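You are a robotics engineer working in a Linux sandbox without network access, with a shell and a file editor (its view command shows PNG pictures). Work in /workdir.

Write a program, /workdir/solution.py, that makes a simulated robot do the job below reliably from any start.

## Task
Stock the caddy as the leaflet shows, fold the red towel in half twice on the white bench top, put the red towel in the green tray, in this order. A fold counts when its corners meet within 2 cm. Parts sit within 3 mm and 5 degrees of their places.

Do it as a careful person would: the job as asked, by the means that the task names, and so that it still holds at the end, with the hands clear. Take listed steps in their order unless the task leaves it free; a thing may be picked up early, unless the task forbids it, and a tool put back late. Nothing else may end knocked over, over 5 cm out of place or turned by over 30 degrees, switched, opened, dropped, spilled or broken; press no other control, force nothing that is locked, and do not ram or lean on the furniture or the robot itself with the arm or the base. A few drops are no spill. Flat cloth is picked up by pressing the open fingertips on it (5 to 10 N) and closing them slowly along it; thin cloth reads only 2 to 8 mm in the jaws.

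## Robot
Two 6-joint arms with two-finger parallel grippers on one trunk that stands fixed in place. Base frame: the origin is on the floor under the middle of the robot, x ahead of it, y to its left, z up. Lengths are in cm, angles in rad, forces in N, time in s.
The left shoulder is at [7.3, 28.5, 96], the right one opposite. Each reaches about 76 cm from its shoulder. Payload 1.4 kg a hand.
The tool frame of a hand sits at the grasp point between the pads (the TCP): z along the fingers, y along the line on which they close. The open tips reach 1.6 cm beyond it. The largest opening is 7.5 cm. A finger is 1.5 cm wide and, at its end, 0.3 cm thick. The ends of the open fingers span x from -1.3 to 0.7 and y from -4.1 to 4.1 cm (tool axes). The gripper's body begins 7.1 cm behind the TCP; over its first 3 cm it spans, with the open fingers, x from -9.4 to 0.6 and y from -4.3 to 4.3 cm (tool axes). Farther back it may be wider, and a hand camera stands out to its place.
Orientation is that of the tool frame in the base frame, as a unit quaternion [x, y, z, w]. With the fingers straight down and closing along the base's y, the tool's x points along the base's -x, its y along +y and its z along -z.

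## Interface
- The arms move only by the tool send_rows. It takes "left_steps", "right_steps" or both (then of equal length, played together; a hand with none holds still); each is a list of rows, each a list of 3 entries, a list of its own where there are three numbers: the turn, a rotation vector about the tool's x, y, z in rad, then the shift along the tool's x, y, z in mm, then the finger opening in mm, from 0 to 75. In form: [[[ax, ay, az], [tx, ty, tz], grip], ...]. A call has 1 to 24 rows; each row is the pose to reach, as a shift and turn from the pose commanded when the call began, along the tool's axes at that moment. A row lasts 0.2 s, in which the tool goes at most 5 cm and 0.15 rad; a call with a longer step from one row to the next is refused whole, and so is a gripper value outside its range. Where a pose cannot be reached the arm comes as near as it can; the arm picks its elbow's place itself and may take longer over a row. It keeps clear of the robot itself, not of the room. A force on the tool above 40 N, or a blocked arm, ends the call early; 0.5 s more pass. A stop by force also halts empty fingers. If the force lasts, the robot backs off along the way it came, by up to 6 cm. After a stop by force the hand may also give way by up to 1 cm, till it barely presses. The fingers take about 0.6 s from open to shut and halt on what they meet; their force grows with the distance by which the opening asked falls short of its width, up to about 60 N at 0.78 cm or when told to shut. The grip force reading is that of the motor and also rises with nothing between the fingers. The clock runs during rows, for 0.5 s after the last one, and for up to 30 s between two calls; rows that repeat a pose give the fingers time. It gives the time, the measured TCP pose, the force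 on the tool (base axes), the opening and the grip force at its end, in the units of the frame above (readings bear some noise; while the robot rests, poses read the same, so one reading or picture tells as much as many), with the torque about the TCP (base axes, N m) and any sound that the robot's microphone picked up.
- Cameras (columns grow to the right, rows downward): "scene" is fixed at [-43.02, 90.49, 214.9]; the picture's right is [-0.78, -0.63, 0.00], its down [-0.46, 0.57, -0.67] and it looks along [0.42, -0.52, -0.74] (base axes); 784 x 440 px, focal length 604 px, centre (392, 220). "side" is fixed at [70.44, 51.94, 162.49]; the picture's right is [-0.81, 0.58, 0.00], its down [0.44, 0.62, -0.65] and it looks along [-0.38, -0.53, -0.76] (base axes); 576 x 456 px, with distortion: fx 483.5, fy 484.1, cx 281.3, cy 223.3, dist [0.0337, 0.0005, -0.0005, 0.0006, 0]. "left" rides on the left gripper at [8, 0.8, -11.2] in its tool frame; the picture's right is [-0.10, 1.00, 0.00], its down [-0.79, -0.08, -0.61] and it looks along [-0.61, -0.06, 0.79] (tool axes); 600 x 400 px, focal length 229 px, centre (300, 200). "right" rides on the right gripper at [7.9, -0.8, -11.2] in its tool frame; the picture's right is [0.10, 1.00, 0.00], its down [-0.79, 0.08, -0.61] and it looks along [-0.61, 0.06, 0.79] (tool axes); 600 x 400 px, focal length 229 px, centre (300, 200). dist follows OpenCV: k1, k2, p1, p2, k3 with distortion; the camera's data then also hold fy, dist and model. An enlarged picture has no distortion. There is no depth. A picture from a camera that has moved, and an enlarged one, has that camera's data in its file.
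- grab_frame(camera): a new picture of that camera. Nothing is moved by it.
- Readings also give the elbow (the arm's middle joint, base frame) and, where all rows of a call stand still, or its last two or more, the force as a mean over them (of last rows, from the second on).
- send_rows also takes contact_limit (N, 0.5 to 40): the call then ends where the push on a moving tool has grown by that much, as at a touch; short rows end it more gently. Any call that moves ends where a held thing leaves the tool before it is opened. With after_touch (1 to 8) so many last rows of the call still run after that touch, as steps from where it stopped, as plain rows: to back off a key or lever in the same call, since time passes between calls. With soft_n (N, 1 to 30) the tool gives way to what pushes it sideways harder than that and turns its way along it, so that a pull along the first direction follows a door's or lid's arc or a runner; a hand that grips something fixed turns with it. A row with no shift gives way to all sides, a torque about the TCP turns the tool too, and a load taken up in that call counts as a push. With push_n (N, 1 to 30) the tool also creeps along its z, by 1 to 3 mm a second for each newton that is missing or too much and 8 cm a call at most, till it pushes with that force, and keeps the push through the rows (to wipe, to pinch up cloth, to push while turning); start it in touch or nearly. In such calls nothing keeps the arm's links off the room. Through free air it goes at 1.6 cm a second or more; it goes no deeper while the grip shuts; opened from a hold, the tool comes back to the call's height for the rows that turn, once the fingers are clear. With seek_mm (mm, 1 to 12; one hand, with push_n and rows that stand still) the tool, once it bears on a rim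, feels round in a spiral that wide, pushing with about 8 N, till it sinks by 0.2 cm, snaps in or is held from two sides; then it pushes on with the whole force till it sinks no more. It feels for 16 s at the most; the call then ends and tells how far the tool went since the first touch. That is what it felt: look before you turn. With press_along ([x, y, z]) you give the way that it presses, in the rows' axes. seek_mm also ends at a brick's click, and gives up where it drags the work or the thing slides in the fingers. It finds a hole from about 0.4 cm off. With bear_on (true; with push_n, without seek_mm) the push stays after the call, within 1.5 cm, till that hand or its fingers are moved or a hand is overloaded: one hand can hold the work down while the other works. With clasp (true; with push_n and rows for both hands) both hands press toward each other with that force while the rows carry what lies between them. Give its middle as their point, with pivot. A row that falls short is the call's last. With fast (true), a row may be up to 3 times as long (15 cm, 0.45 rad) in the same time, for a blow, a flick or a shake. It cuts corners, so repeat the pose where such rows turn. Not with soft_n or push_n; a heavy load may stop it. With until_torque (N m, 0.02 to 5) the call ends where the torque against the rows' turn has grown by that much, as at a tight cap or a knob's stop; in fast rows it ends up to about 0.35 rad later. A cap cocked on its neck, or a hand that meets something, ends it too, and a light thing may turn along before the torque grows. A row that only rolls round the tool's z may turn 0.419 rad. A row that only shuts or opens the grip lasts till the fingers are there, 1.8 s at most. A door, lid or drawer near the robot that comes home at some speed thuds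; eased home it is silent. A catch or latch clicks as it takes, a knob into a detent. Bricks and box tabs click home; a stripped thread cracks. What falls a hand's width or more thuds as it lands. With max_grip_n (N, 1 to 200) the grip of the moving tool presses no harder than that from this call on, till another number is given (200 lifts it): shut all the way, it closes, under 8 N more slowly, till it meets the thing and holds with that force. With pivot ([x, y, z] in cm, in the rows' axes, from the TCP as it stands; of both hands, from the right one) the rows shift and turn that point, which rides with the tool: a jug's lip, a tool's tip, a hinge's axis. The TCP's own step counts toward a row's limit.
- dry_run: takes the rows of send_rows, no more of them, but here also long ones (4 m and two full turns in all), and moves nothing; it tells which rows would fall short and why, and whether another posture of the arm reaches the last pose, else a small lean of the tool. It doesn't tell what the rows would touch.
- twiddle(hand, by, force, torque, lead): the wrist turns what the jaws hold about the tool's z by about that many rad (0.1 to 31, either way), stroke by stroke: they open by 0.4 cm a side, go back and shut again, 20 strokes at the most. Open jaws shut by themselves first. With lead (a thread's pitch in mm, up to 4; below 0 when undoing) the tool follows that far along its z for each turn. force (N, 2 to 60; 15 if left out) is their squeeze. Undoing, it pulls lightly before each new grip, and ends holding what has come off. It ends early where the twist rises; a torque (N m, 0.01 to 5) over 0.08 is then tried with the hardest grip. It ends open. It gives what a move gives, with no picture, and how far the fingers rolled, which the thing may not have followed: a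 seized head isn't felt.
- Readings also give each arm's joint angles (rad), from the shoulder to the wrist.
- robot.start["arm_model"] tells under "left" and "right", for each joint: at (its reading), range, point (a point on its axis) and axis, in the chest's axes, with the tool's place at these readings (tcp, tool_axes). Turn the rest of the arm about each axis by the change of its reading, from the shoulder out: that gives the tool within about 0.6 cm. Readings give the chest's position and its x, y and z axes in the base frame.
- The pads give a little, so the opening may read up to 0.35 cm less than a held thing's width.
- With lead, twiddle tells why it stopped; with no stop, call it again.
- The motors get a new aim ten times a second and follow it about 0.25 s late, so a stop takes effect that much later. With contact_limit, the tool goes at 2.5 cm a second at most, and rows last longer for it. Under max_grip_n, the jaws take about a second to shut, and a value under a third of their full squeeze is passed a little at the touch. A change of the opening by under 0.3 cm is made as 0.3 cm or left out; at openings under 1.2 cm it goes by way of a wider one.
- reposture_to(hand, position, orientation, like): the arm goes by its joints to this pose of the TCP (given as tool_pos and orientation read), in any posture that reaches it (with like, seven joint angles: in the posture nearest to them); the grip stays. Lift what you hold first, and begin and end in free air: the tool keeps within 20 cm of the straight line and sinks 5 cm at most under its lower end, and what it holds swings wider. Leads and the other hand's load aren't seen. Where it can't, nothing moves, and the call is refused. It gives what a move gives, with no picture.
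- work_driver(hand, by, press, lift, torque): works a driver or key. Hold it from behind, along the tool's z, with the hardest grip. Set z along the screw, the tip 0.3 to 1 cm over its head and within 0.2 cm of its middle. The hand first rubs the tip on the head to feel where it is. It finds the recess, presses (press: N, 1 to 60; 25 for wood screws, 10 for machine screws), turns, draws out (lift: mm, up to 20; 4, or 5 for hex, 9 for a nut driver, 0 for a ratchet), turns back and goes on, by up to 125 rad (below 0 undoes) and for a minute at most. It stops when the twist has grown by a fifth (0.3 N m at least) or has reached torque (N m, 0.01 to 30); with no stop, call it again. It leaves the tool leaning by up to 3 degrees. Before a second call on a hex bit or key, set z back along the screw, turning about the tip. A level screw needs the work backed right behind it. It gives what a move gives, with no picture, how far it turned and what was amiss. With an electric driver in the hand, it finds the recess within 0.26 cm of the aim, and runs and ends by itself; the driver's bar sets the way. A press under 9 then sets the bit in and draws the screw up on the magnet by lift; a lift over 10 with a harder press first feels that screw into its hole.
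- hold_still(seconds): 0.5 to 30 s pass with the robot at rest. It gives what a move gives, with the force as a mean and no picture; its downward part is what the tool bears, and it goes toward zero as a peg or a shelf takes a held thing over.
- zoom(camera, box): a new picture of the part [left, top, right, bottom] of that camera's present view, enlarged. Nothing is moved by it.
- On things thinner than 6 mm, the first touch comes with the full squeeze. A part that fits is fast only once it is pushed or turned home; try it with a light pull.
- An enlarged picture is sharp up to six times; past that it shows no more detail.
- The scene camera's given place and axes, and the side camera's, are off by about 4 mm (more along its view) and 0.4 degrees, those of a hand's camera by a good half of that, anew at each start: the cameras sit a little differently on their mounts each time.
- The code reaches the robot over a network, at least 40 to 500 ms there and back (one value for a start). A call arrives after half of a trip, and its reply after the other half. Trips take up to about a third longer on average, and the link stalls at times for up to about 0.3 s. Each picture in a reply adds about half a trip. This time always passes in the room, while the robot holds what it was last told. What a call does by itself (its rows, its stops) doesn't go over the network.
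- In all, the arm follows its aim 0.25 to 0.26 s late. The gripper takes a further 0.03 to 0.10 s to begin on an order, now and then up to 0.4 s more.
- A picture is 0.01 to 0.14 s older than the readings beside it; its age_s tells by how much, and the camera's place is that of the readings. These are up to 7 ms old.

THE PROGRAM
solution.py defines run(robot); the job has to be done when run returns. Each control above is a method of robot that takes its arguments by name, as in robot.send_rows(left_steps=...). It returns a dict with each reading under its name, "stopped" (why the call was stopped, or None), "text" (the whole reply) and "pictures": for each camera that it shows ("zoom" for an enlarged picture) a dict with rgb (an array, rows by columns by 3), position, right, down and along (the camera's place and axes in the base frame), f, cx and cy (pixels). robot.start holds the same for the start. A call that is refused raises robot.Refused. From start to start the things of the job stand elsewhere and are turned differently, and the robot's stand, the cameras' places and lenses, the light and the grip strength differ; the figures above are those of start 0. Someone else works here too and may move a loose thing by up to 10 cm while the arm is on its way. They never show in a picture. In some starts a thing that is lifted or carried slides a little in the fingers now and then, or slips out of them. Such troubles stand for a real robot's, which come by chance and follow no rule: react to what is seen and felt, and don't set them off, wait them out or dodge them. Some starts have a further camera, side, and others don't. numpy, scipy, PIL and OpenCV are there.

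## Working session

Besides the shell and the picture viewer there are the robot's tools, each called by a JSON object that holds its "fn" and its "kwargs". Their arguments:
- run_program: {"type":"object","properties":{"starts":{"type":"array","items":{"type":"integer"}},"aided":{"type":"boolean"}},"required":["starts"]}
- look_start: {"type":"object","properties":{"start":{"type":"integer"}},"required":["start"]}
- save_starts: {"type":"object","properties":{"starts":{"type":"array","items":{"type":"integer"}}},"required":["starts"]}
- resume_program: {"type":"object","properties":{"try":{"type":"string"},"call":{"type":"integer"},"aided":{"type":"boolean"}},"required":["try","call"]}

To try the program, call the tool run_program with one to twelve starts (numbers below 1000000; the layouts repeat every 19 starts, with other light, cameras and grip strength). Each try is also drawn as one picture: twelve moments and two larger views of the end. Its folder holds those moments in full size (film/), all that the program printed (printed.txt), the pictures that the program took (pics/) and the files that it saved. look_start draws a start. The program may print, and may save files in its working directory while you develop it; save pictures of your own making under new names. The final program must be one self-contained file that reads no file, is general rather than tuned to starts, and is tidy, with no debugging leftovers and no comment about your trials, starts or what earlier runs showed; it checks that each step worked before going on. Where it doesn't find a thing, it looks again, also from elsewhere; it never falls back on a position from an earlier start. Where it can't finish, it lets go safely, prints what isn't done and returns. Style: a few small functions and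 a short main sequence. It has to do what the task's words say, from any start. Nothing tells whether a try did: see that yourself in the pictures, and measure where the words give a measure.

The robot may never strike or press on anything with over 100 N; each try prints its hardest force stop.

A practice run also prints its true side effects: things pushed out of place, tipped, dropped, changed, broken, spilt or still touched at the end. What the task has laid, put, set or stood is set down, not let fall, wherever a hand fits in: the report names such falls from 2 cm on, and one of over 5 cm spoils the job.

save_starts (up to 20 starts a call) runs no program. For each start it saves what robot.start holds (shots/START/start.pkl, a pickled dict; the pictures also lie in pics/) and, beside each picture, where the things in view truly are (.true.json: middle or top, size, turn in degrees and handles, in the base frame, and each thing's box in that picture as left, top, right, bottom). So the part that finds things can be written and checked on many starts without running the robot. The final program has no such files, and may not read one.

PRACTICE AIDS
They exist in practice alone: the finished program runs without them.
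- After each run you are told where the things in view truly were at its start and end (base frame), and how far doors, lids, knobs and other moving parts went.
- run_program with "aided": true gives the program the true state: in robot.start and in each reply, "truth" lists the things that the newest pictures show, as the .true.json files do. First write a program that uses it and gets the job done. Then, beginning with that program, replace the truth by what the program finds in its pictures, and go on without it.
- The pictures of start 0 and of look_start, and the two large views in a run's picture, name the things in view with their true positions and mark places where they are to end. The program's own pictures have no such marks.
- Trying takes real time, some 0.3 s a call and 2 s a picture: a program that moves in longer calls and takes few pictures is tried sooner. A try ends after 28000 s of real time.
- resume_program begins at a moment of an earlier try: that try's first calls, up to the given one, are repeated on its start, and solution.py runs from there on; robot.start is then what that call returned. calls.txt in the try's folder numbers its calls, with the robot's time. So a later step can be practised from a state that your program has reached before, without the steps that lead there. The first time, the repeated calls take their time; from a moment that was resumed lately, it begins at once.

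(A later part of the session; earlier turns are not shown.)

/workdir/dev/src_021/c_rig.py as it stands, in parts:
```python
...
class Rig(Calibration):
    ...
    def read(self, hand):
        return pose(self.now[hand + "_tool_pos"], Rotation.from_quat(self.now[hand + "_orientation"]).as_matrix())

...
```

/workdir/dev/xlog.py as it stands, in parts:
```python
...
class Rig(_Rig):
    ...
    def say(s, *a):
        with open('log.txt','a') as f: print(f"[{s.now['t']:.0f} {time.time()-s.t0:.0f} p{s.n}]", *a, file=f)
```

```bash
cd /workdir; cat src/j_towel.py src/k_main.py
```

```text
# ---------------------------------------------------------------- folding the towel

VAR = dict(grip=7.3, shift=(-0.3, 0.35), width=36, open=7.0, first=0, last=-28)


class Site:
    """The free part of the bench: how near the robot a thing may lie, and where the caddy and the tray leave room."""

    def __init__(self, rig):
        self.right = caddy_bounds(rig)[:, 1].max()
        self.tray = find_tray(rig)
        self.left = min(self.tray.outline[:, 1].min(), self.right + 52)
        self.y = (self.left + self.right) / 2
        self.near = max(bench_edge(rig, self.y) + 3.5, np.clip(rig.caddy()[0, 3] - 18.5, 24.5, 27.5))
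        self.middle = np.array([self.near + SHORT / 2, self.y])
        self.spreads, self.tried = 0, None


def abreast(x, y, lift, width, yaw, lean=0.0):
    """Both hands' poses for carrying cloth between them."""
    return {hand: holding(hand, (x, y + side * width / 2), lift, -side * yaw, side * lean) for hand, side in SIDE.items()}


def span(rig):
    return norm(tips(rig, "left") - tips(rig, "right"))


def free_yaw(rig, hand, xy, wanted, tilt):
    """The yaw nearest to the wanted one at which a hand can pinch at a place without touching the stock."""
    boxes = [box for name in POCKETS for box in solids(name, seat(rig, name))]
    for yaw in sorted([wanted, *range(-90, 91, 15)], key=lambda yaw: abs(yaw - wanted)):
        points = apply(fingertips(hand, xy, 0, yaw, tilt), hand_points(hand, 4))
        if min(gap(points, *box).min() for box in boxes) > 2:
            return yaw
    raise Failed("the stock is in the hand's way")


def take_corner(rig, hand, cloth, corner):
    """Pinch the cloth just inside a corner, after a closer look. The tilt keeps the fingers off folds farther in. Returns the spot."""
    inward, tilt = unit(cloth.middle - corner), 22 if hand == "left" else 4
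    inside = 1.2 * inward + 0.5 * (hand == "left") * np.array([inward[1], -inward[0]]) * np.sign(inward[0])
    most = 50 if inward[0] > 0 else 90
    yaw = free_yaw(rig, hand, corner + inside, np.clip(heading(inward), -most, most), tilt)
    hover(rig, {hand: (corner + inside, yaw, tilt * (corner[0] > 25))}, 3.7)
    off = see_towel(rig, hand, 0.4, corner).outline - corner
    tip = off[(off @ inward + 0.4 * norm(off, axis=1)).argmin()]
    if norm(tip) > 4:
        raise Failed("the towel's corner is not where it was")
    spot = corner + tip + inside, yaw, tilt
    pinch(rig, {hand: spot})
    return spot


def take_side(rig, cloth, corners):
    """Pinch the right corner, draw it away until the other hand has room, and pinch the left one. Returns the hands' spots."""
    xy, yaw, tilt = take_corner(rig, "right", cloth, corners["right"])
    away = xy - corners["left"]
    xy = xy + unit(away) * max(27 - norm(away), 0)
    xy[0] = max(xy[0], 27)
    carry(rig, [at_spots({"right": (xy, yaw, tilt)}, 7)], 8)
    return {"right": (xy, yaw, tilt), "left": take_corner(rig, "left", cloth, corners["left"])}


def long_side(site, cloth):
    """The corners by which to lift the towel: the near ones, unless those lie too close to the robot or have not served."""
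    near = cloth.corners(-1)
    if cloth.area > 0.75 * LONG * SHORT and abs(near["left"][1] - near["right"][1]) > 34:
        return near if min(corner[0] for corner in near.values()) > 24.5 else cloth.corners(1)
    return cloth.near_corners() if site.tried is None else cloth.likely_corners(site.tried)


def spread(rig, site, cloth):
    """Lift the towel by two corners, draw them apart and drag it down flat toward the robot."""
    spots = take_side(rig, cloth, long_side(site, cloth))
    x, across = max(site.near + 9, 35), unit(spots["left"][0] - spots["right"][0])
    width, far = VAR["width"], min(site.near + 35.5, 71)
    middle = np.array([max(x - 2, (spots["left"][0] + spots["right"][0])[0] / 2), site.y])
    wide = {hand: (middle + SIDE[hand] * across * np.clip(span(rig) - 3, 26, width) / 2, *spot[1:]) for hand, spot in spots.items()}
    site.spreads, site.tried = site.spreads + 1, np.zeros((2, 2))
    carry(rig, [at_spots(spots, 8), at_spots(wide, 17), abreast(x, site.y, 31.5, width - 1, 45)], 11)
    way = [(far + 2, 31, 0), (far - 4, 26, 0), (site.near + 20, 20, 0), (site.near + 10, 9.5, 0.3), (site.near + 3.5, 3.5, 0.7), (site.near, 1.2, 1)]
    carry(rig, [abreast(x, site.y, lift, width + more, 45) for x, lift, more in way], 11)
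    site.tried = [tips(rig, hand)[:2] for hand in SIDE]
    let_go(rig, SIDE, 3, (-1.5, 0))
    return site.middle


def fetch(rig, site, cloth):
    """Pinch the towel wherever a hand gets at it, away from the tray's rim, and trail it over the free part of the bench."""
    hand = "left" if cloth.middle[1] > site.y - 8 else "right"
    places = [xy for xy in grid(np.arange(26, 75), np.arange(site.right + 5, 65)).reshape(-1, 2)
              if cloth.depth(xy) > 2 and abs(site.tray.depth(xy)) > 4.5]
    if not places:
        raise Failed("the towel lies where no hand gets at it")
    xy = min(places, key=lambda xy: norm(xy - FOOT[hand][:2, 3]))
    spots = {hand: (xy, free_yaw(rig, hand, xy, bearing(hand, xy), 4), 4)}
    hover(rig, spots, 5)
    pinch(rig, spots)
    carry(rig, [at_spots(spots, 14), {hand: holding(hand, xy, 32, 0)}], 11)
    site.tried = np.zeros((2, 2))
    trail_down(rig, site)
    return site.middle


def lies_flat(cloth, slack):
    """Whether the towel lies open with its long sides across, its short sides straight and shortened by no more than the slack."""
    far, near = [cloth.far_corner(side) for side in SIDE.values()], cloth.corners(-1).values()
    square = all(abs(back @ inward) < 0.22 and norm(cloth.along(tip, back, 17) - tip - 17 * back) < 0.9
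                 and SHORT - slack < norm(other - tip) < SHORT + 2 for (tip, back, inward), other in zip(far, near))
    return square and abs(norm(far[0][0] - far[1][0]) - LONG) < 1.6 and cloth.area > 0.88 * LONG * SHORT


def crease_spot(cloth, hand):
    """The spot just inside the middle of the open towel's short side."""
    tip, back, _ = cloth.far_corner(SIDE[hand])
    middle = cloth.along(tip, back, SHORT / 2 + 0.3)
    inward = SIDE[hand] * np.array([-back[1], back[0]])
    return middle + 1.8 * inward, heading(inward), 4


def fold_open(rig, site, cloth):
    """The first fold: lift the towel by its middle line, so that the halves hang even, and lay it down with the crease near."""
    spots = {hand: crease_spot(cloth, hand) for hand in SIDE}
    hover(rig, spots, 4.5)
    closer = {hand: crease_spot(see_towel(rig, hand, 0.4, spots[hand][0]), hand) for hand in SIDE}
    if max(norm(closer[hand][0] - spots[hand][0]) for hand in SIDE) > 2:
        raise Failed("the towel is not where it was")
    pinch(rig, closer)
    x, end = (closer["left"][0] + closer["right"][0])[0] / 2, max(site.near + 2, 31.5)
    y, width = site.left - LONG / 2 - 1.7, LONG - 3.6
    carry(rig, [abreast(x, y, lift, width, 90) for lift in (8, 17)], 8)
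    way = [(20, 16, 0), (17, 12, 0), (10, 8, 10), (5.5, 4.7, 25), (2.5, 3.2, 35), (0, 1.6, 35)]
    carry(rig, [abreast(end + ahead, y, lift, width, 90, lean) for ahead, lift, lean in way], 9)
    let_go(rig, SIDE, 4.5, (-4, 0))
    return np.array([end + SHORT / 4, y])


def take_end(rig, hand, cloth, level, lean, opening, least, grip_in):
    """Nip all layers of the folded towel at its end on the hand's side, near the loose corners."""
    for closer in (False, True):
        tip, back, inward = cloth.far_corner(SIDE[hand])
        edge = cloth.along(tip, back, grip_in)
        if not closer:
            rig.opening[hand] = opening
            travel(rig, {other: astride(hand, edge, inward, lean, opening, -1, 15) if other == hand else parked(other) for other in SIDE})
            cloth = see_towel(rig, hand, level, edge)
    nip(rig, hand, edge, inward, lean, opening)
    if rig.width(hand) < least:
        unhand(rig, hand, -inward)
        raise Failed("the fingers do not hold all layers")
    return tips(rig, hand)[:2]


def fold_strip(rig, site, cloth):
    """The second fold: draw the strip within the right hand's reach and lay its right end on its left."""
    def over(xy, lift, lean):
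        return {"right": holding("right", xy, lift, 0, lean, 3)}

    def target():
        tip, back, inward = see_towel(rig, "right", 1.0, tips(rig, "right")).far_corner(1, 0.3)
        return tip + VAR["grip"] * back + VAR["shift"], inward

    x, y = take_end(rig, "right", cloth, 0.8, 6, 4.6, 0.55, VAR["grip"])
    carry(rig, [over((x, y + 1), 5, 6), over((x, y + 3), 14, 4), over((x, y - 1), 21, 1), over((x, site.right + 2.5), 24, 0)], 8)
    end, inward = target()
    if abs(end[0] - x) > 5 or inward[1] > -0.9:
        raise Failed("the strip does not lie straight")
    way = [(21, 17, 0), (15, 14.5, -9), (10, 10, -18), (6.5, 6, -27), (4.5, 3.4, -30)]
    carry(rig, [over(end + short * inward, lift, lean) for short, lift, lean in way], 8)
    lay_end(rig, end, inward)
    return end + inward * LONG / 4 - (2, 0)


def lay_end(rig, end, inward):
    carry(rig, [{"right": holding("right", end + 2.6 * inward, 2.5, 0, -30, 3)}], 4)
    unhand(rig, "right", -inward)


def next_step(site, cloth, misses):
    """The step that the towel's shape calls for, unless that has failed time and again."""
    if misses % 4 == 3 or site.tray.depth(cloth.middle) > 0:
        return fetch
    if cloth.measures((LONG, SHORT / 2), 2.5) and abs(cloth.yaw) > 65:
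        return fold_strip
    return fold_open if lies_flat(cloth, 1.2 if site.spreads < 4 else 3) else spread


def fold_towel(rig, site):
    """Go on step by step until the towel lies folded twice. Returns it as seen then."""
    middle, misses = site.middle, 0
    for _ in range(VAR.get("steps_most", 24)):
        cloth = find_towel(rig, middle)
        if cloth.measures((LONG / 2, SHORT / 2), 3) and abs(cloth.yaw) > 65:
            return cloth
        try:
            middle, misses = next_step(site, cloth, misses)(rig, site, cloth), 0
        except Failed:
            middle, misses = cloth.middle, misses + 1
            trail_down(rig, site)
    raise Failed("the towel is not folded")


def trail_down(rig, site):
    """Draw whatever hangs from a hand out on the free part of the bench, and let go."""
    high = [hand for hand in SIDE if rig.holds(hand) and tips(rig, hand)[2] > BENCH + 12]
    if high:
        way = [(24, 27), (14, 14), (5, 4)]
        rig.move({hand: [holding(hand, (site.near + x, site.y + 13 * SIDE[hand]), lift, 0) for x, lift in way] for hand in high}, 11)
    set_down(rig)


def set_down(rig):
    """Lower whatever cloth the hands hold to the bench, let go of it and rise."""
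    hands = [hand for hand in SIDE if rig.opening[hand] == 0]
    if hands:
        rig.move({hand: [raised(rig.at(hand), min(rig.at(hand)[2, 3], BENCH + 7))] for hand in hands}, 10)
        let_go(rig, hands)
    rise(rig, SIDE)


def over(xy, lift, yaw, lean):
    return {"left": holding("left", xy, lift, yaw, lean)}


def lift_packet(rig, site, cloth):
    """Lift the folded towel by the middle of its loose end, until it hangs free. Returns where it was taken."""
    for least in (0.95, 0.85, 0.7):
        with suppress(Failed):
            x, y = take_end(rig, "left", cloth, 1.5, 12, VAR["open"], least, SHORT / 4 + 0.3)
            break
        cloth = fold_towel(rig, site)
    else:
        raise Failed("the fingers do not get hold of the folded towel")
    carry(rig, [over((x, y - 1), 5, 0, -10), over((x, y - 6), 12, 0, -5), over((x, y - 11), 25, 0, 0)], 8)
    return np.array([x, y])


def lay_packet(rig, end, yaw, floor):
    """Lay the hanging towel down fold first, so that it reaches out from the held end in this direction."""
    along, first, last = ray(yaw), VAR["first"], VAR["last"]
    way = [(19.5, 24.5, first), (19, 18.1, first), (14, 12.2, min(first, -8)), (7.1, 6.3, min(first, -20)), (2.5, 3.4, last), (0, 1.8, last)]
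    stages = [over(end + ahead * along, floor + lift, yaw + 90, lean) for ahead, lift, lean in way]
    carry(rig, [over((tips(rig, "left")[:2] + end + 16 * along) / 2, 26, (yaw + 90) / 2, 0), stages[0]], 12)
    carry(rig, stages[1:], 8)
    rig.grip(["left"], [1.3, 2.2, 3.2])
    rig.shift(["left"], [(*(-1.5 * along), 4)], 6)


def lay_in_tray(rig, site, cloth):
    """Carry the folded towel by its loose end and lay it along the tray, fold first."""
    tray = find_tray(rig)
    lift_packet(rig, site, cloth)
    lay_packet(rig, tray.middle - 6.3 * ray(tray.yaw) + 0.5 * ray(tray.yaw + 90), tray.yaw, 0.4)
    overlook(rig, tray.middle, ["left"])
    packet = see_towel(rig, "left", 1.8, tray.middle)
    if not packet.measures((LONG / 2, SHORT / 2), 3) or norm(packet.middle - tray.middle) > 4:
        raise Failed("the towel does not lie folded in the tray")


# ---------------------------------------------------------------- the job

def withdraw(rig):
    """Let go of whatever is still held and take the hands clear."""
    set_down(rig)
    rig.opening.update(left=7.5, right=7.5)
    travel(rig, {hand: parked(hand) for hand in SIDE})


def run(robot):
    rig, to_do = Rig(robot), ["stocking the caddy", "folding the towel", "putting the towel in the tray"]
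    try:
        find_caddy(rig)
        calibrate(rig)
        stock_caddy(rig)
        to_do.pop(0)
        site = Site(rig)
        packet = fold_towel(rig, site)
        to_do.pop(0)
        lay_in_tray(rig, site, packet)
        print("Done: the caddy is stocked and the towel lies folded in the tray.")
    except (Failed, robot.Refused) as reason:
        print(f"Not done: {', '.join(to_do)}; {reason}.")
    with suppress(Failed, robot.Refused):
        withdraw(rig)
```

```bash
cd /workdir; cat dev/x3.py dev/e12.py dev/xlog.py dev/wr.py; cd dev; timeout 500 python3 mock.py "[18,2]" 2>&1 | tail -40 | cut -c1-220
```

```text
_lt = lay_in_tray
def lay_in_tray(rig, site, cloth):
    rig.tag = 'relay'; rig.say('> relay', VAR)
    try: lay_packet(rig, lift_packet(rig, site, cloth), -90, 0); rise(rig, SIDE)
    except Failed as e: rig.say('FAIL relay', e); set_down(rig)
    cloth = find_towel(rig, cloth.middle)
    C = report(rig, '<relay'); rig.say('R %.1f' % spread_of(C), VAR['open'], VAR['last'], rel(C), 'yaw %.1f' % cloth.yaw, cloth.size)
    if rig.now['t'] < 640:
        VAR.update(rig.var['second'], steps_most=8); site.spreads = 0
        try: fetch(rig, site, cloth)
        except Failed: trail_down(rig, site)
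        cloth = fold_towel(rig, site)
    _lt(rig, site, cloth)
def variant(i):
    def v(i): return dict(grip=[7.3, 9.3, 11.0][i % 3], open=[7.0, 5.8][i // 3 % 2], last=[-28, -12][i // 6 % 2], width=[35.5, 36.3][i % 2])
    return dict(v(i), second=v(i + 4))
def tcorn(rig):
    t=[t for t in rig.now.get('truth') or [] if t['name']=='red towel']
    if t: rig.tw=t[0]
    return apply(rig.off,rig.tw['own_corners']) if hasattr(rig,'tw') else np.zeros((4,3))
def spread_of(C): return max(norm((a-b)[:2]) for a in C for b in C)
def rel(C): return ' '.join('(%.1f %.1f %.1f)'%(*(c-C.mean(0))[:2],c[2]-74) for c in C)
def report(rig,tag):
    C=tcorn(rig);rig.say(tag,'w',rig.width('left'),rig.width('right'),' | '.join(' '.join('%.1f'%v for v in c) for c in C),getattr(rig,'tw',{}).get('lies_open'),getattr(rig,'tw',{}).get('top_z'),'tips',*[tips(rig,h).round(1) for h in SIDE if rig.opening[h]<7.4]);return C
def stage(fn):
    f=globals()[fn]
    def g(rig,*a,**k):
        rig.tag=fn;rig.say('>',fn)
        try: r=f(rig,*a,**k)
        except Failed as e: report(rig,'FAIL %s %s'%(fn,e));raise
        C=report(rig,'<'+fn);rig.tag='after '+fn
        if fn=='fold_open': rig.say('F1',rig.var,(C[1]-C[0]).round(1),(C[2]-C[3]).round(1));zooms(rig,C,'zoom1')
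        if fn=='fold_strip': rig.say('F2 %.1f'%spread_of(C),rel(C),'dT',(C[2:].mean(0)-C[:2].mean(0))[:2])
        if fn=='lay_in_tray': rig.say('END %.1f'%spread_of(C),rel(C),'K',C.mean(0)[:2]-rig.trayc)
        return r
    globals()[fn]=g
def zooms(rig,C,tag): pass
for fn in ('spread','fetch','fold_open','fold_strip','lay_in_tray'): stage(fn)
def _ft(r,rig,middle):
    C=tcorn(rig);rig.say('SEE area %.0f'%r.area,r.size,'yaw %.1f'%r.yaw,r.middle,r.whole,'flat',lies_flat(r,1.2),[round(float(norm(r.corners(1)[h]-r.corners(-1)[h])),1) for h in SIDE],'far',*[r.far_corner(s)[0]-C[k,:2] for s,k in((1,1),(-1,2))])
wrap('find_towel',None,_ft)
wrap('find_tray',None,lambda r,rig:rig.say('TRAY',r.middle-rig.trayc,r.size,round(r.yaw,1),r.whole))
wrap('bench_edge',_tag('edge'),lambda r,rig,y:rig.say('EDGE',round(r,1),round(rig.B[0]-37.5,1)))
def _pb(rig,spots,*a):
    C=report(rig,'  prepinch')
    if rig.tag=='spread': rig.say('  aim',[round(float(np.degrees(np.arcsin(-rig.at(h)[2,0])))) for h in spots],*[(int(k),v[0]-C[k,:2]) for v in spots.values() for k in [norm(C[:,:2]-v[0],axis=1).argmin()]])
    else: rig.say('  aim',*[round(float((spots[h][0]-C[k,:2])@unit(np.array([1,-1])*(C[1]-C[2])[[1,0]])),2) for h,k in(('left',1),('right',2))])
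wrap('pinch',_pb,lambda r,rig,*a:report(rig,'  pinched'))
wrap('nip',lambda rig,hand,edge,inward,*a:rig.say('  nip',edge,inward,'rel',edge-tcorn(rig)[:,:2][2]),lambda r,rig,*a:report(rig,'  nipped'))
def _cb(r,rig,stages,speed):
    if speed!=5 and speed!=15: report(rig,'  carried')
wrap('carry',None,_cb)
def _p0(rig,poses,depth): rig.trace=lambda:' '.join('%.1f/%.0f'%(tips(rig,h)[2]-74,rig.borne(h)) for h in poses);rig.traced=[]
def _p1(r,rig,poses,depth): rig.trace=None;rig.say('  press',*poses,' | '.join(rig.traced[1:]))
wrap('press',_p0,_p1)
wrap('lay_end',lambda rig,end,inward:rig.say('  target',end-tcorn(rig)[1,:2],inward))
def _cal(r,rig):
    s=layout(rig.robot);i=ST.index(s) if s in ST else s
    rig.var=variant(i);VAR.update(rig.var)
    rig.off=rig.caddy()@inv(standing(np.add(TAB[s]['B'],[-8.5,-37.5]),0,77));rig.say('layout',s,VAR,rig.off[:2,3])
    rig.B=apply(rig.off,[*TAB[s]['B'],74])[:2];rig.trayc=rig.B+[-17,36]
wrap('calibrate',_tag('cal'),_cal)
def _st(r,rig): rig.say('STOCKED');rig.extra=dict(off=rig.off);rig.tag='start'
wrap('stock_caddy',None,_st)
wrap('withdraw',lambda rig:rig.say('DONE'))
ST=[18,2,1,5,10,9,13,16,17,7,0,15]
def variant(i): return dict(early=[0,55,70][i%3])


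# ---- development only
import pickle, time, os, traceback
np.set_printoptions(precision=2, suppress=True, linewidth=200)
_Rig = Rig
class Rig(_Rig):
    def __init__(s, robot):
        _Rig.__init__(s, robot); s.n = 0; s.tag = ''; s.t0 = time.time(); s.truth = robot.start.get('truth', []); s.extra = {}
    def view(s, camera, picture):
        v = _Rig.view(s, camera, picture)
        p = dict(picture); p['rgb'] = None
        with open('views.pkl', 'ab') as f:
            pickle.dump(dict(n=s.n, tag=s.tag, cam=camera, pic=p, png=cv2.imencode('.png', picture['rgb'])[1], T=v.T, white=v.white, errors=s.errors.copy(), doubt=s.doubt.copy(), mounts=s.mounts,
                             now={k: x for k, x in s.now.items() if k not in ('pictures', 'arm_model')}, truth=s.now.get('truth'), extra=dict(s.extra), at={h: s.at(h) for h in SIDE}), f)
        s.n += 1
        return v
    def send(s, paths, openings=None, **o):
        r = _Rig.send(s, paths, openings, **o)
        if r: s.say('STOP', r[:110])
        for l in s.now['text'].split('\n'):
            if 'out of reach' in l or 'sound' in l or 'heard' in l: s.say('NOTE', l[:5], l[-110:], s.tag)
        if getattr(s,'trace',None): s.traced.append(s.trace())
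        return r
    def say(s, *a):
        with open('log.txt','a') as f: print(f"[{s.now['t']:.0f} {time.time()-s.t0:.0f} p{s.n}]", *a, file=f)

KIND={'horn':'signal horn','lotion':'sun lotion bottle','spray':'sting spray can','teal':'lesson wax block','grey':'lesson wax block'}
def true_rel(rig,name):
    "true centre of the nearest such item, relative to its seat's centre, in the true caddy frame"
    tr=rig.now.get('truth') or [];c=[t for t in tr if t['name']=='lesson caddy' and 'centre' in t]
    if c: rig.tc=standing(c[0]['centre'],c[0]['yaw']+90,77)
    c=[t for t in tr if t['name']==KIND.get(name,'face zinc stick')]
    if not c or not hasattr(rig,'tc'): return None
    f=lambda t:apply(inv(rig.tc),t['centre'])-[*POCKETS[name][:2],height(name)/2]
    t=min(c,key=lambda t:norm(f(t)[:2]));return f(t),t['tilt']
def wrap(fn,before=None,after=None):
    f=globals()[fn]
    def g(*a,**k):
        if before: before(*a,**k)
        r=f(*a,**k)
        if after: after(r,*a,**k)
        return r
    globals()[fn]=g
def _tag(t):
    def b(rig,name=None,*a,**k): rig.tag=t;rig.extra['name']=name if isinstance(name,str) else None
    return b
wrap('survey',_tag('survey'),lambda r,rig,names:rig.say('survey',{k:v[:2,3].round(1).tolist() for k,v in r.items()}))
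def _tk(rig,name,things): rig.tag='take';rig.extra=dict(name=name,things=dict(things))
wrap('take',_tk,lambda r,rig,name,things:rig.say('take',name,r is not None,rig.width('right'),rig.now['right_gripper_force'],'moved',(things[name]-rig.extra['things'][name])[:2,3],'tilt',round(np.degrees(np.arcsin(-rig.at('right')[2,0])))))
def _sb(rig,held,filled): rig.tag='sight';rig.extra.update(name=held.name,item=held.pose,first=held.first,filled=list(filled))
def _sa(r,rig,held,filled):
    if not r: return rig.say('  sight NO CADDY')
    name=held.name;I=inv(seat(rig,name,0))@held.at();t=true_rel(rig,name)
    rig.say('  sight',name,'foot',foot(rig,held),'dheld',(held.pose-held.first)[:3,3],round(angle_between(held.pose,held.first),1),'err',t and apply(I,UP*height(name)/2)-UP*height(name)/2-t[0],'tilt',round(np.degrees(np.arccos(min(I[2,2],1))),1),t and t[1])
wrap('sight',_sb,_sa)
def _lb(rig,held,aim,*a): rig.trace=lambda:foot(rig,held);rig.traced=[];rig.how='tip %s'%a[0] if a else 'low'
def _la(r,rig,held): rig.trace=None;rig.say('  lower',r,held.name,rig.how,getattr(rig,'inj',None),' '.join(str(v) for v in rig.traced[-3:]),'true',true_rel(rig,held.name));rig.inj=None
wrap('lower_in',_lb);wrap('tip_in',_lb);wrap('push_home',None,_la)
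wrap('is_seated',_tag('seated'),lambda r,rig,name:rig.say('  seated',r,true_rel(rig,name)))
wrap('refind_caddy',lambda rig,*a:rig.say('REFIND'))

wrap('look_again',None,lambda r,rig,name,T:rig.say('LOOKAGAIN',name,None if r is None else (r-T)[:2,3]))
wrap('put_back',lambda rig,held:rig.say('PUTBACK',held.name))

_slip=Held.slip
def _sl(s,view):
    r=_slip(s,view);x=twist(r)
    if norm(x*[10,10,10,1,1,1])>.25: s.rig.say('  SLID',s.name,x)
    return r
Held.slip=_sl
_mv=Rig.move
def _m(s,*a,**k):
    r=_mv(s,*a,**k)
    if r and 'blocked' in r: s.say('BLOCKED',s.tag,traceback.extract_stack()[-2].name,traceback.extract_stack()[-3].name)
    return r
Rig.move=_m
===== 18
Traceback (most recent call last):
  File "/workdir/dev/mock.py", line 68, in <module>
    print('=====',k);fake(k);G['run'](Mock(k));os.system('rm -f views.pkl; grep -A22 "Traceback" log.txt;grep "FAIL\\|DONE\\|BLOCK" log.txt|cut -c1-200|head -5; rm -f log.txt')
                             ~~~~~~~~^^^^^^^^^
  File "solution.py", line 1719, in run
    lay_in_tray(rig, site, packet)
    ~~~~~~~~~~~^^^^^^^^^^^^^^^^^^^
  File "solution.py", line 1870, in lay_in_tray
    try: fetch(rig, site, cloth)
         ~~~~~^^^^^^^^^^^^^^^^^^
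  File "solution.py", line 1822, in g
    try: r=f(rig,*a,**k)
           ~^^^^^^^^^^^^
  File "solution.py", line 1538, in fetch
    pinch(rig, spots)
    ~~~~~^^^^^^^^^^^^
  File "solution.py", line 1772, in g
    if before: before(*a,**k)
               ~~~~~~^^^^^^^^
  File "solution.py", line 1840, in _pb
    else: rig.say('  aim',*[round(float((spots[h][0]-C[k,:2])@unit(np.array([1,-1])*(C[1]-C[2])[[1,0]])),2) for h,k in(('left',1),('right',2))])
                                         ~~~~~^^^
KeyError: 'left'
```

```bash
cd /workdir; cat src/h_patch.py src/i_cloth.py
```

```text
# ---------------------------------------------------------------- seeing the towel and the tray

LONG, SHORT = 41.7, 29.2


class Patch:
    """The outline, on a level over the bench, of a large thing near a place that has a colour. Near views count most."""

    def __init__(self, views, colour, level, middle, span=36):
        axis, shares, weights = np.linspace(-span, span, 601), [], []
        plan = grid(middle[0] + axis, middle[1] + axis, [BENCH + level])[:, :, 0]
        for view in views:
            uv = view.project(plan)
            shares.append(cv2.morphologyEx(view.sample(view.like(colour), uv), cv2.MORPH_CLOSE, np.ones((5, 5))))
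            inside = np.clip(cv2.distanceTransform(np.uint8(view.clear(uv)), cv2.DIST_L2, 3) / 25 - 0.1, 0, 1)
            weights.append(inside ** 2 * (40 / norm(plan - view.T[:3, 3], axis=2)) ** 8)
        seen = np.sum(weights, 0)
        contours, _ = cv2.findContours(np.uint8(np.sum(np.multiply(shares, weights), 0) > 0.5 * seen), cv2.RETR_EXTERNAL, cv2.CHAIN_APPROX_NONE)
        j, i = max(contours, default=np.zeros((1, 1, 2), int),
                   key=lambda ring: cv2.contourArea(ring) / (25 - min(cv2.pointPolygonTest(ring, (300, 300), True), 0)))[:, 0].T
        self.outline = plan[i, j, :2].astype(np.float32)
        self.area = cv2.contourArea(self.outline)
        if self.area < 8:
            raise Failed(f"the {colour} is not to be seen")
        self.whole = not ndimage.maximum_filter(seen < 0.02, 9, mode="constant", cval=True)[i, j].any()
        middle, size, yaw = cv2.minAreaRect(self.outline)
        self.middle, self.size = np.array(middle), np.array(sorted(size))
        self.yaw = (yaw + 90 * (size[1] > size[0]) + 90) % 180 - 90

    def measures(self, sides, slack):
        """Whether it is a rectangle with about these sides."""
        return bool((abs(self.size - sorted(sides)) < slack).all() and self.area > 0.86 * self.size.prod())

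    def along(self, corner, way, distance):
        """The outline's point at a distance from a corner, most nearly in a direction."""
        off = self.outline - corner
        return self.outline[(unit(off) @ way - abs(norm(off, axis=1) - distance)).argmax()]

    def far_corner(self, side, ahead=1.0):
        """The corner away from the robot on the left or right, and the directions of its edges: back, and inward."""
        tip = self.outline[(self.outline @ (ahead, side)).argmax()]
        back, inward = (unit(self.along(tip, way, 11) - self.along(tip, way, 1.5)) for way in ((-1, 0), (0, -side)))
        return tip, back, inward

    def corners(self, ahead):
        """The far pair (ahead is 1) or the near pair (-1) of an open towel's corners, for each hand."""
        return {hand: self.outline[(self.outline @ (ahead, side)).argmax()] for hand, side in SIDE.items()}

    def near_corners(self):
        """The ends of the side that faces the robot, for each hand."""
        ring = cv2.approxPolyDP(cv2.convexHull(self.outline), 1.2, True)[:, 0]
        k = (np.roll(ring, 1, 0) - ring)[:, 1].argmax()
        return {"left": ring[k - 1], "right": ring[k]}

    def likely_corners(self, tried):
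        """The corners that are most likely the ends of a long side, for each hand, but for a pair that has been tried."""
        ring = cv2.approxPolyDP(cv2.convexHull(self.outline), 1.2, True)[:, 0]
        sharp = 1 + (unit(np.roll(ring, 1, 0) - ring) * unit(np.roll(ring, -1, 0) - ring)).sum(1)

        def promise(i, j):
            length, again = norm(ring[i] - ring[j]), norm(ring[[i, j]] - tried) < 9
            beyond = norm(ring[[i, j]] - [FOOT[hand][:2, 3] for hand in SIDE], axis=1).max() > 66
            return length * (length < LONG + 2) - 30 * (again or beyond) + 6 * min(sharp[i], sharp[j], 1) + np.random.normal(0, 1.5)

        pairs = [(i, j) for i in range(len(ring)) for j in range(len(ring)) if ring[i, 1] > ring[j, 1]]
        return dict(zip(SIDE, ring[list(max(pairs, key=lambda pair: promise(*pair)))]))

    def depth(self, xy):
        """How far a place lies inside the outline."""
        return cv2.pointPolygonTest(self.outline, (float(xy[0]), float(xy[1])), True)


def bench_views(rig, hands):
    views = [rig.look(hand) for hand in hands]
    for view in views:
        hide_stock(rig, view, POCKETS)
    return views


def see_towel(rig, hand, level, middle):
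    return Patch(bench_views(rig, [hand]), "towel", level, middle)


def overlook(rig, middle, hands):
    """Bring the hands' cameras over a place and park the other hand."""
    targets = {hand: np.r_[middle + (-4, 11 * SIDE[hand] * (len(hands) - 1)), BENCH] for hand in hands}
    rig.opening.update(left=7.5, right=7.5)
    travel(rig, {hand: viewpoint(hand, targets[hand], -0.4 * bearing(hand, targets[hand]), 8, 103) if hand in hands
                 else parked(hand) for hand in SIDE})


def search(rig, colour, level, hands, places):
    """Look for a patch at these places in turn, and go on looking round it until all of it has been seen."""
    for middle in places:
        views = []
        try:
            for aside in ((0, 0), (6, 0), (-5, 0), (0, 7), (0, -7)):
                overlook(rig, np.clip(np.add(middle, aside), (28, -25), (62, 60)), hands)
                views += bench_views(rig, hands)
                patch = Patch(views, colour, level, middle)
                middle = patch.middle
                if patch.whole:
                    break
            if patch.area > 150:
                return patch
        except Failed:
            continue
    raise Failed(f"the {colour} is not to be seen")


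def find_towel(rig, middle):
    return search(rig, "towel", 0.5, SIDE, [middle, (35, 15), (55, -10), (55, 25)])


def find_tray(rig):
    return search(rig, "tray", 3.5, ["left"], [(45, 40), (35, 55), (58, 25), (35, 15)])


def bench_edge(rig, y):
    """How far ahead the bench begins: at a straight border with the bare top behind it, or else under the robot's plate."""
    overlook(rig, np.array([32, y]), SIDE)
    xs, borders = np.arange(20, 46, 0.2), []
    for view in map(rig.look, SIDE):
        uv = view.project(grid(xs, y + np.arange(-24, 25), [BENCH])[:, :, 0])
        tones, seen = view.sample(view.tones, uv), ndimage.minimum_filter1d(view.clear(uv), 13, 0)
        step = np.minimum(norm(ndimage.gaussian_filter1d(tones, 1.5, 0, order=1), axis=2), 0.04)
        borders.append(((step * seen)[:-6] * (norm(tones[6:], axis=2) < 0.4)).mean(1))
    border = np.max(borders, 0)
    return xs[border.argmax() * (border.max() > 0.012)]


# ---------------------------------------------------------------- handling cloth

def jaws(hand, xy, lift, yaw, tilt, lean=0.0, most=60):
    """The tool pose with the fingertips over a place, tilted as nearly so as reach and the robot's body allow; None if there is none."""
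    tip = np.array([*xy[:2], BENCH + lift])
    for angle in sorted(range(-16, most + 1, 2), key=lambda angle: abs(angle - tilt)):
        T = tool((0, 0, 0), yaw, angle, lean)
        T = shifted(T, tip + UP * 0.6 * abs(np.sin(np.radians(angle))) - apply(T, (0, 0, 1.6)))
        if reachable(hand, T) and min(gap(apply(T, hand_points(hand, 4)), *box).min() for box in (PLATE, POST[hand])) > 2.5:
            return T
    return None


def fingertips(hand, xy, lift, yaw, tilt=4, lean=0.0):
    """The same, with the yaw giving way toward the arm's own direction where it must."""
    toward = (bearing(hand, xy) - yaw + 180) % 360 - 180
    for share in np.arange(0, 1.01, 0.1):
        T = jaws(hand, xy, lift, yaw + share * toward, tilt, lean * (1 - share), 70 if abs(toward) * (1 - share) < 35 else 40)
        if T is not None:
            return T
    for turn in (20, -20, 40, -40, 60, -60):
        T = jaws(hand, xy, lift, yaw + turn, tilt)
        if T is not None:
            return T
    raise Failed(f"{np.round(xy)} is out of the {hand} hand's reach")


def tips(rig, hand):
    return apply(rig.at(hand), (0, 0, 1.6))


def at_spots(spots, lift):
    """The tool poses over each hand's spot, which is a place, a yaw and a tilt."""
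    return {hand: fingertips(hand, xy, lift, yaw, tilt) for hand, (xy, yaw, tilt) in spots.items()}


def carry(rig, stages, speed):
    """Take the hands through their poses stage by stage."""
    stopped = rig.move({hand: [stage[hand] for stage in stages] for hand in stages[0]}, speed)
    if stopped:
        raise Failed(stopped)


def hover(rig, spots, opening):
    """Bring each hand's open fingers over its spot; an idle hand gets out of the way."""
    rig.opening.update(dict.fromkeys(spots, opening))
    travel(rig, {**{hand: parked(hand) for hand in SIDE if rig.opening[hand]}, **at_spots(spots, 19)})
    carry(rig, [at_spots(spots, 6)], 15)


def press(rig, poses, depth):
    """Come down on the bench at these poses. The arms are soft: they aim below it, step by step, until it is well felt."""
    for up, speed in ((2.4, 7), (0.9, 3.5)):
        rig.move({hand: [shifted(T, UP * up)] for hand, T in poses.items()}, speed)
    free = {hand: rig.borne(hand) for hand in poses}
    for step in (0.9, depth / 3, depth / 3, depth / 3):
        light = [hand for hand in poses if rig.borne(hand) < free[hand] + 11]
        if not light or rig.shift(light, [-UP * step], 3.5):
            break


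def gather(rig, poses, depth, drift=(0, 0, 0)):
    """Close the pressing fingertips slowly, the hands drifting so far for each cm of closing."""
    for _ in range(4):
        start = max(map(rig.width, poses))
        openings = [*np.arange(start - 0.5, 0.9, -0.5), 0]
        path = [pose(np.multiply(drift, start - max(width, 0.8))) for width in [start] + openings]
        if not rig.send({hand: [way @ rig.read(hand) for way in path] for hand in poses}, openings, max_grip_n=200):
            break
        press(rig, {hand: raised(rig.at(hand), T[2, 3]) for hand, T in poses.items()}, depth)
    rig.grip(poses, [0])


def pinch(rig, spots, depth=1.8):
    """Pinch up the cloth at each hand's spot and lift it a little."""
    press(rig, at_spots(spots, 0), depth)
    gather(rig, at_spots(spots, 0), depth)
    rig.shift(spots, [UP * (depth + 2.5)], 7)
    if not all(map(rig.holds, spots)):
        raise Failed("the fingers hold no cloth")


def let_go(rig, hands, opening=3.0, back=(0, 0)):
    rig.grip(hands, list(np.linspace(0, opening, 4)[1:]))
    rig.shift(hands, [(*back, 4)], 6)
    rise(rig, hands)


def holding(hand, xy, lift, yaw, lean=0.0, spare=0.0):
    """A tool pose for carrying cloth, with the fingertips over a place and some reach to spare."""
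    out = np.r_[spare * ray(bearing(hand, xy)), 0]
    tip, T = np.array([*xy[:2], BENCH + lift]) + out, tool((0, 0, 0), yaw, 4, lean)
    try:
        return shifted(within_reach(hand, shifted(T, tip - apply(T, (0, 0, 1.6))), pivot=tip), -out)
    except Failed:
        return fingertips(hand, xy, lift, yaw, 4, lean)


def astride(hand, edge, inward, lean, opening, depth, lift):
    """The tool pose that leans toward an edge of cloth, with its lower fingertip that deep under the edge."""
    across = np.r_[inward * np.cos(np.radians(lean)), np.sin(np.radians(lean))]
    middle = np.r_[edge + inward * depth, lift] + across * (opening / 2 + 0.3)
    return fingertips(hand, middle[:2], middle[2], heading(inward) + 90 * SIDE[hand], 4, -SIDE[hand] * lean)


def nip(rig, hand, edge, inward, lean, opening):
    """Pin the cloth with one finger and sweep its edges up with the other."""
    poses = {hand: astride(hand, edge, inward, lean, opening, -1, 0)}
    press(rig, poses, 1.6)
    gather(rig, poses, 1.6, np.r_[inward * np.cos(np.radians(lean)), -0.6 * np.sin(np.radians(lean))] / 2)


def unhand(rig, hand, outward):
    """Let go of an edge that has been laid down, leaving the finger on the cloth's side where it is."""
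    T = rig.read(hand)
    across = T[:3, 1] * np.sign(T[:2, 1] @ outward)
    way = np.r_[across[:2], abs(across[2])] / 2
    rig.send({hand: [shifted(T, way * w) for w in (0, 0.3, 1.2, 2.2, 2.2)]}, [1.3, 2.2, 3.2, 3.2])
    rig.shift([hand], [(*(outward * far), up) for far, up in ((2, 0.8), (4, 1.2), (5, 5))], 6)
    rise(rig, [hand])
```

```bash
cd /workdir/dev; python3 - <<'E'
s=open('e12.py').read()
s=s.replace("    else: rig.say('  aim',*[round(float((spots[h][0]","    elif rig.tag=='fold_open': rig.say('  aim',*[round(float((spots[h][0]")
open('e12.py','w').write(s)
E
cd ..; dev/build.sh dev/xlog.py dev/tab.py dev/wr.py dev/e12.py dev/x3.py; cd dev;  timeout 500 python3 mock.py "[18,2]" 2>&1 | tail -40 | cut -c1-220
```

```text
1876 solution.py
[221 2 p0] FAIL lay_in_tray the towel does not lie folded in the tray w 7.5 7.5 22.1 9.0 74.3 | 36.6 13.9 74.3 | 48.4 10.4 76.9 | 27.1 -5.3 74.3 0.34 79.9 tips
[221 2 p0] DONE
[217 1 p0] FAIL lay_in_tray the towel does not lie folded in the tray w 7.5 7.5 46.8 23.9 74.3 | 59.9 18.4 74.3 | 68.4 6.9 76.8 | 41.1 3.7 74.3 0.37 79.5 tips
[217 1 p0] DONE
===== 18
Not done: putting the towel in the tray; the towel does not lie folded in the tray.
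===== 2
Not done: putting the towel in the tray; the towel does not lie folded in the tray.
```

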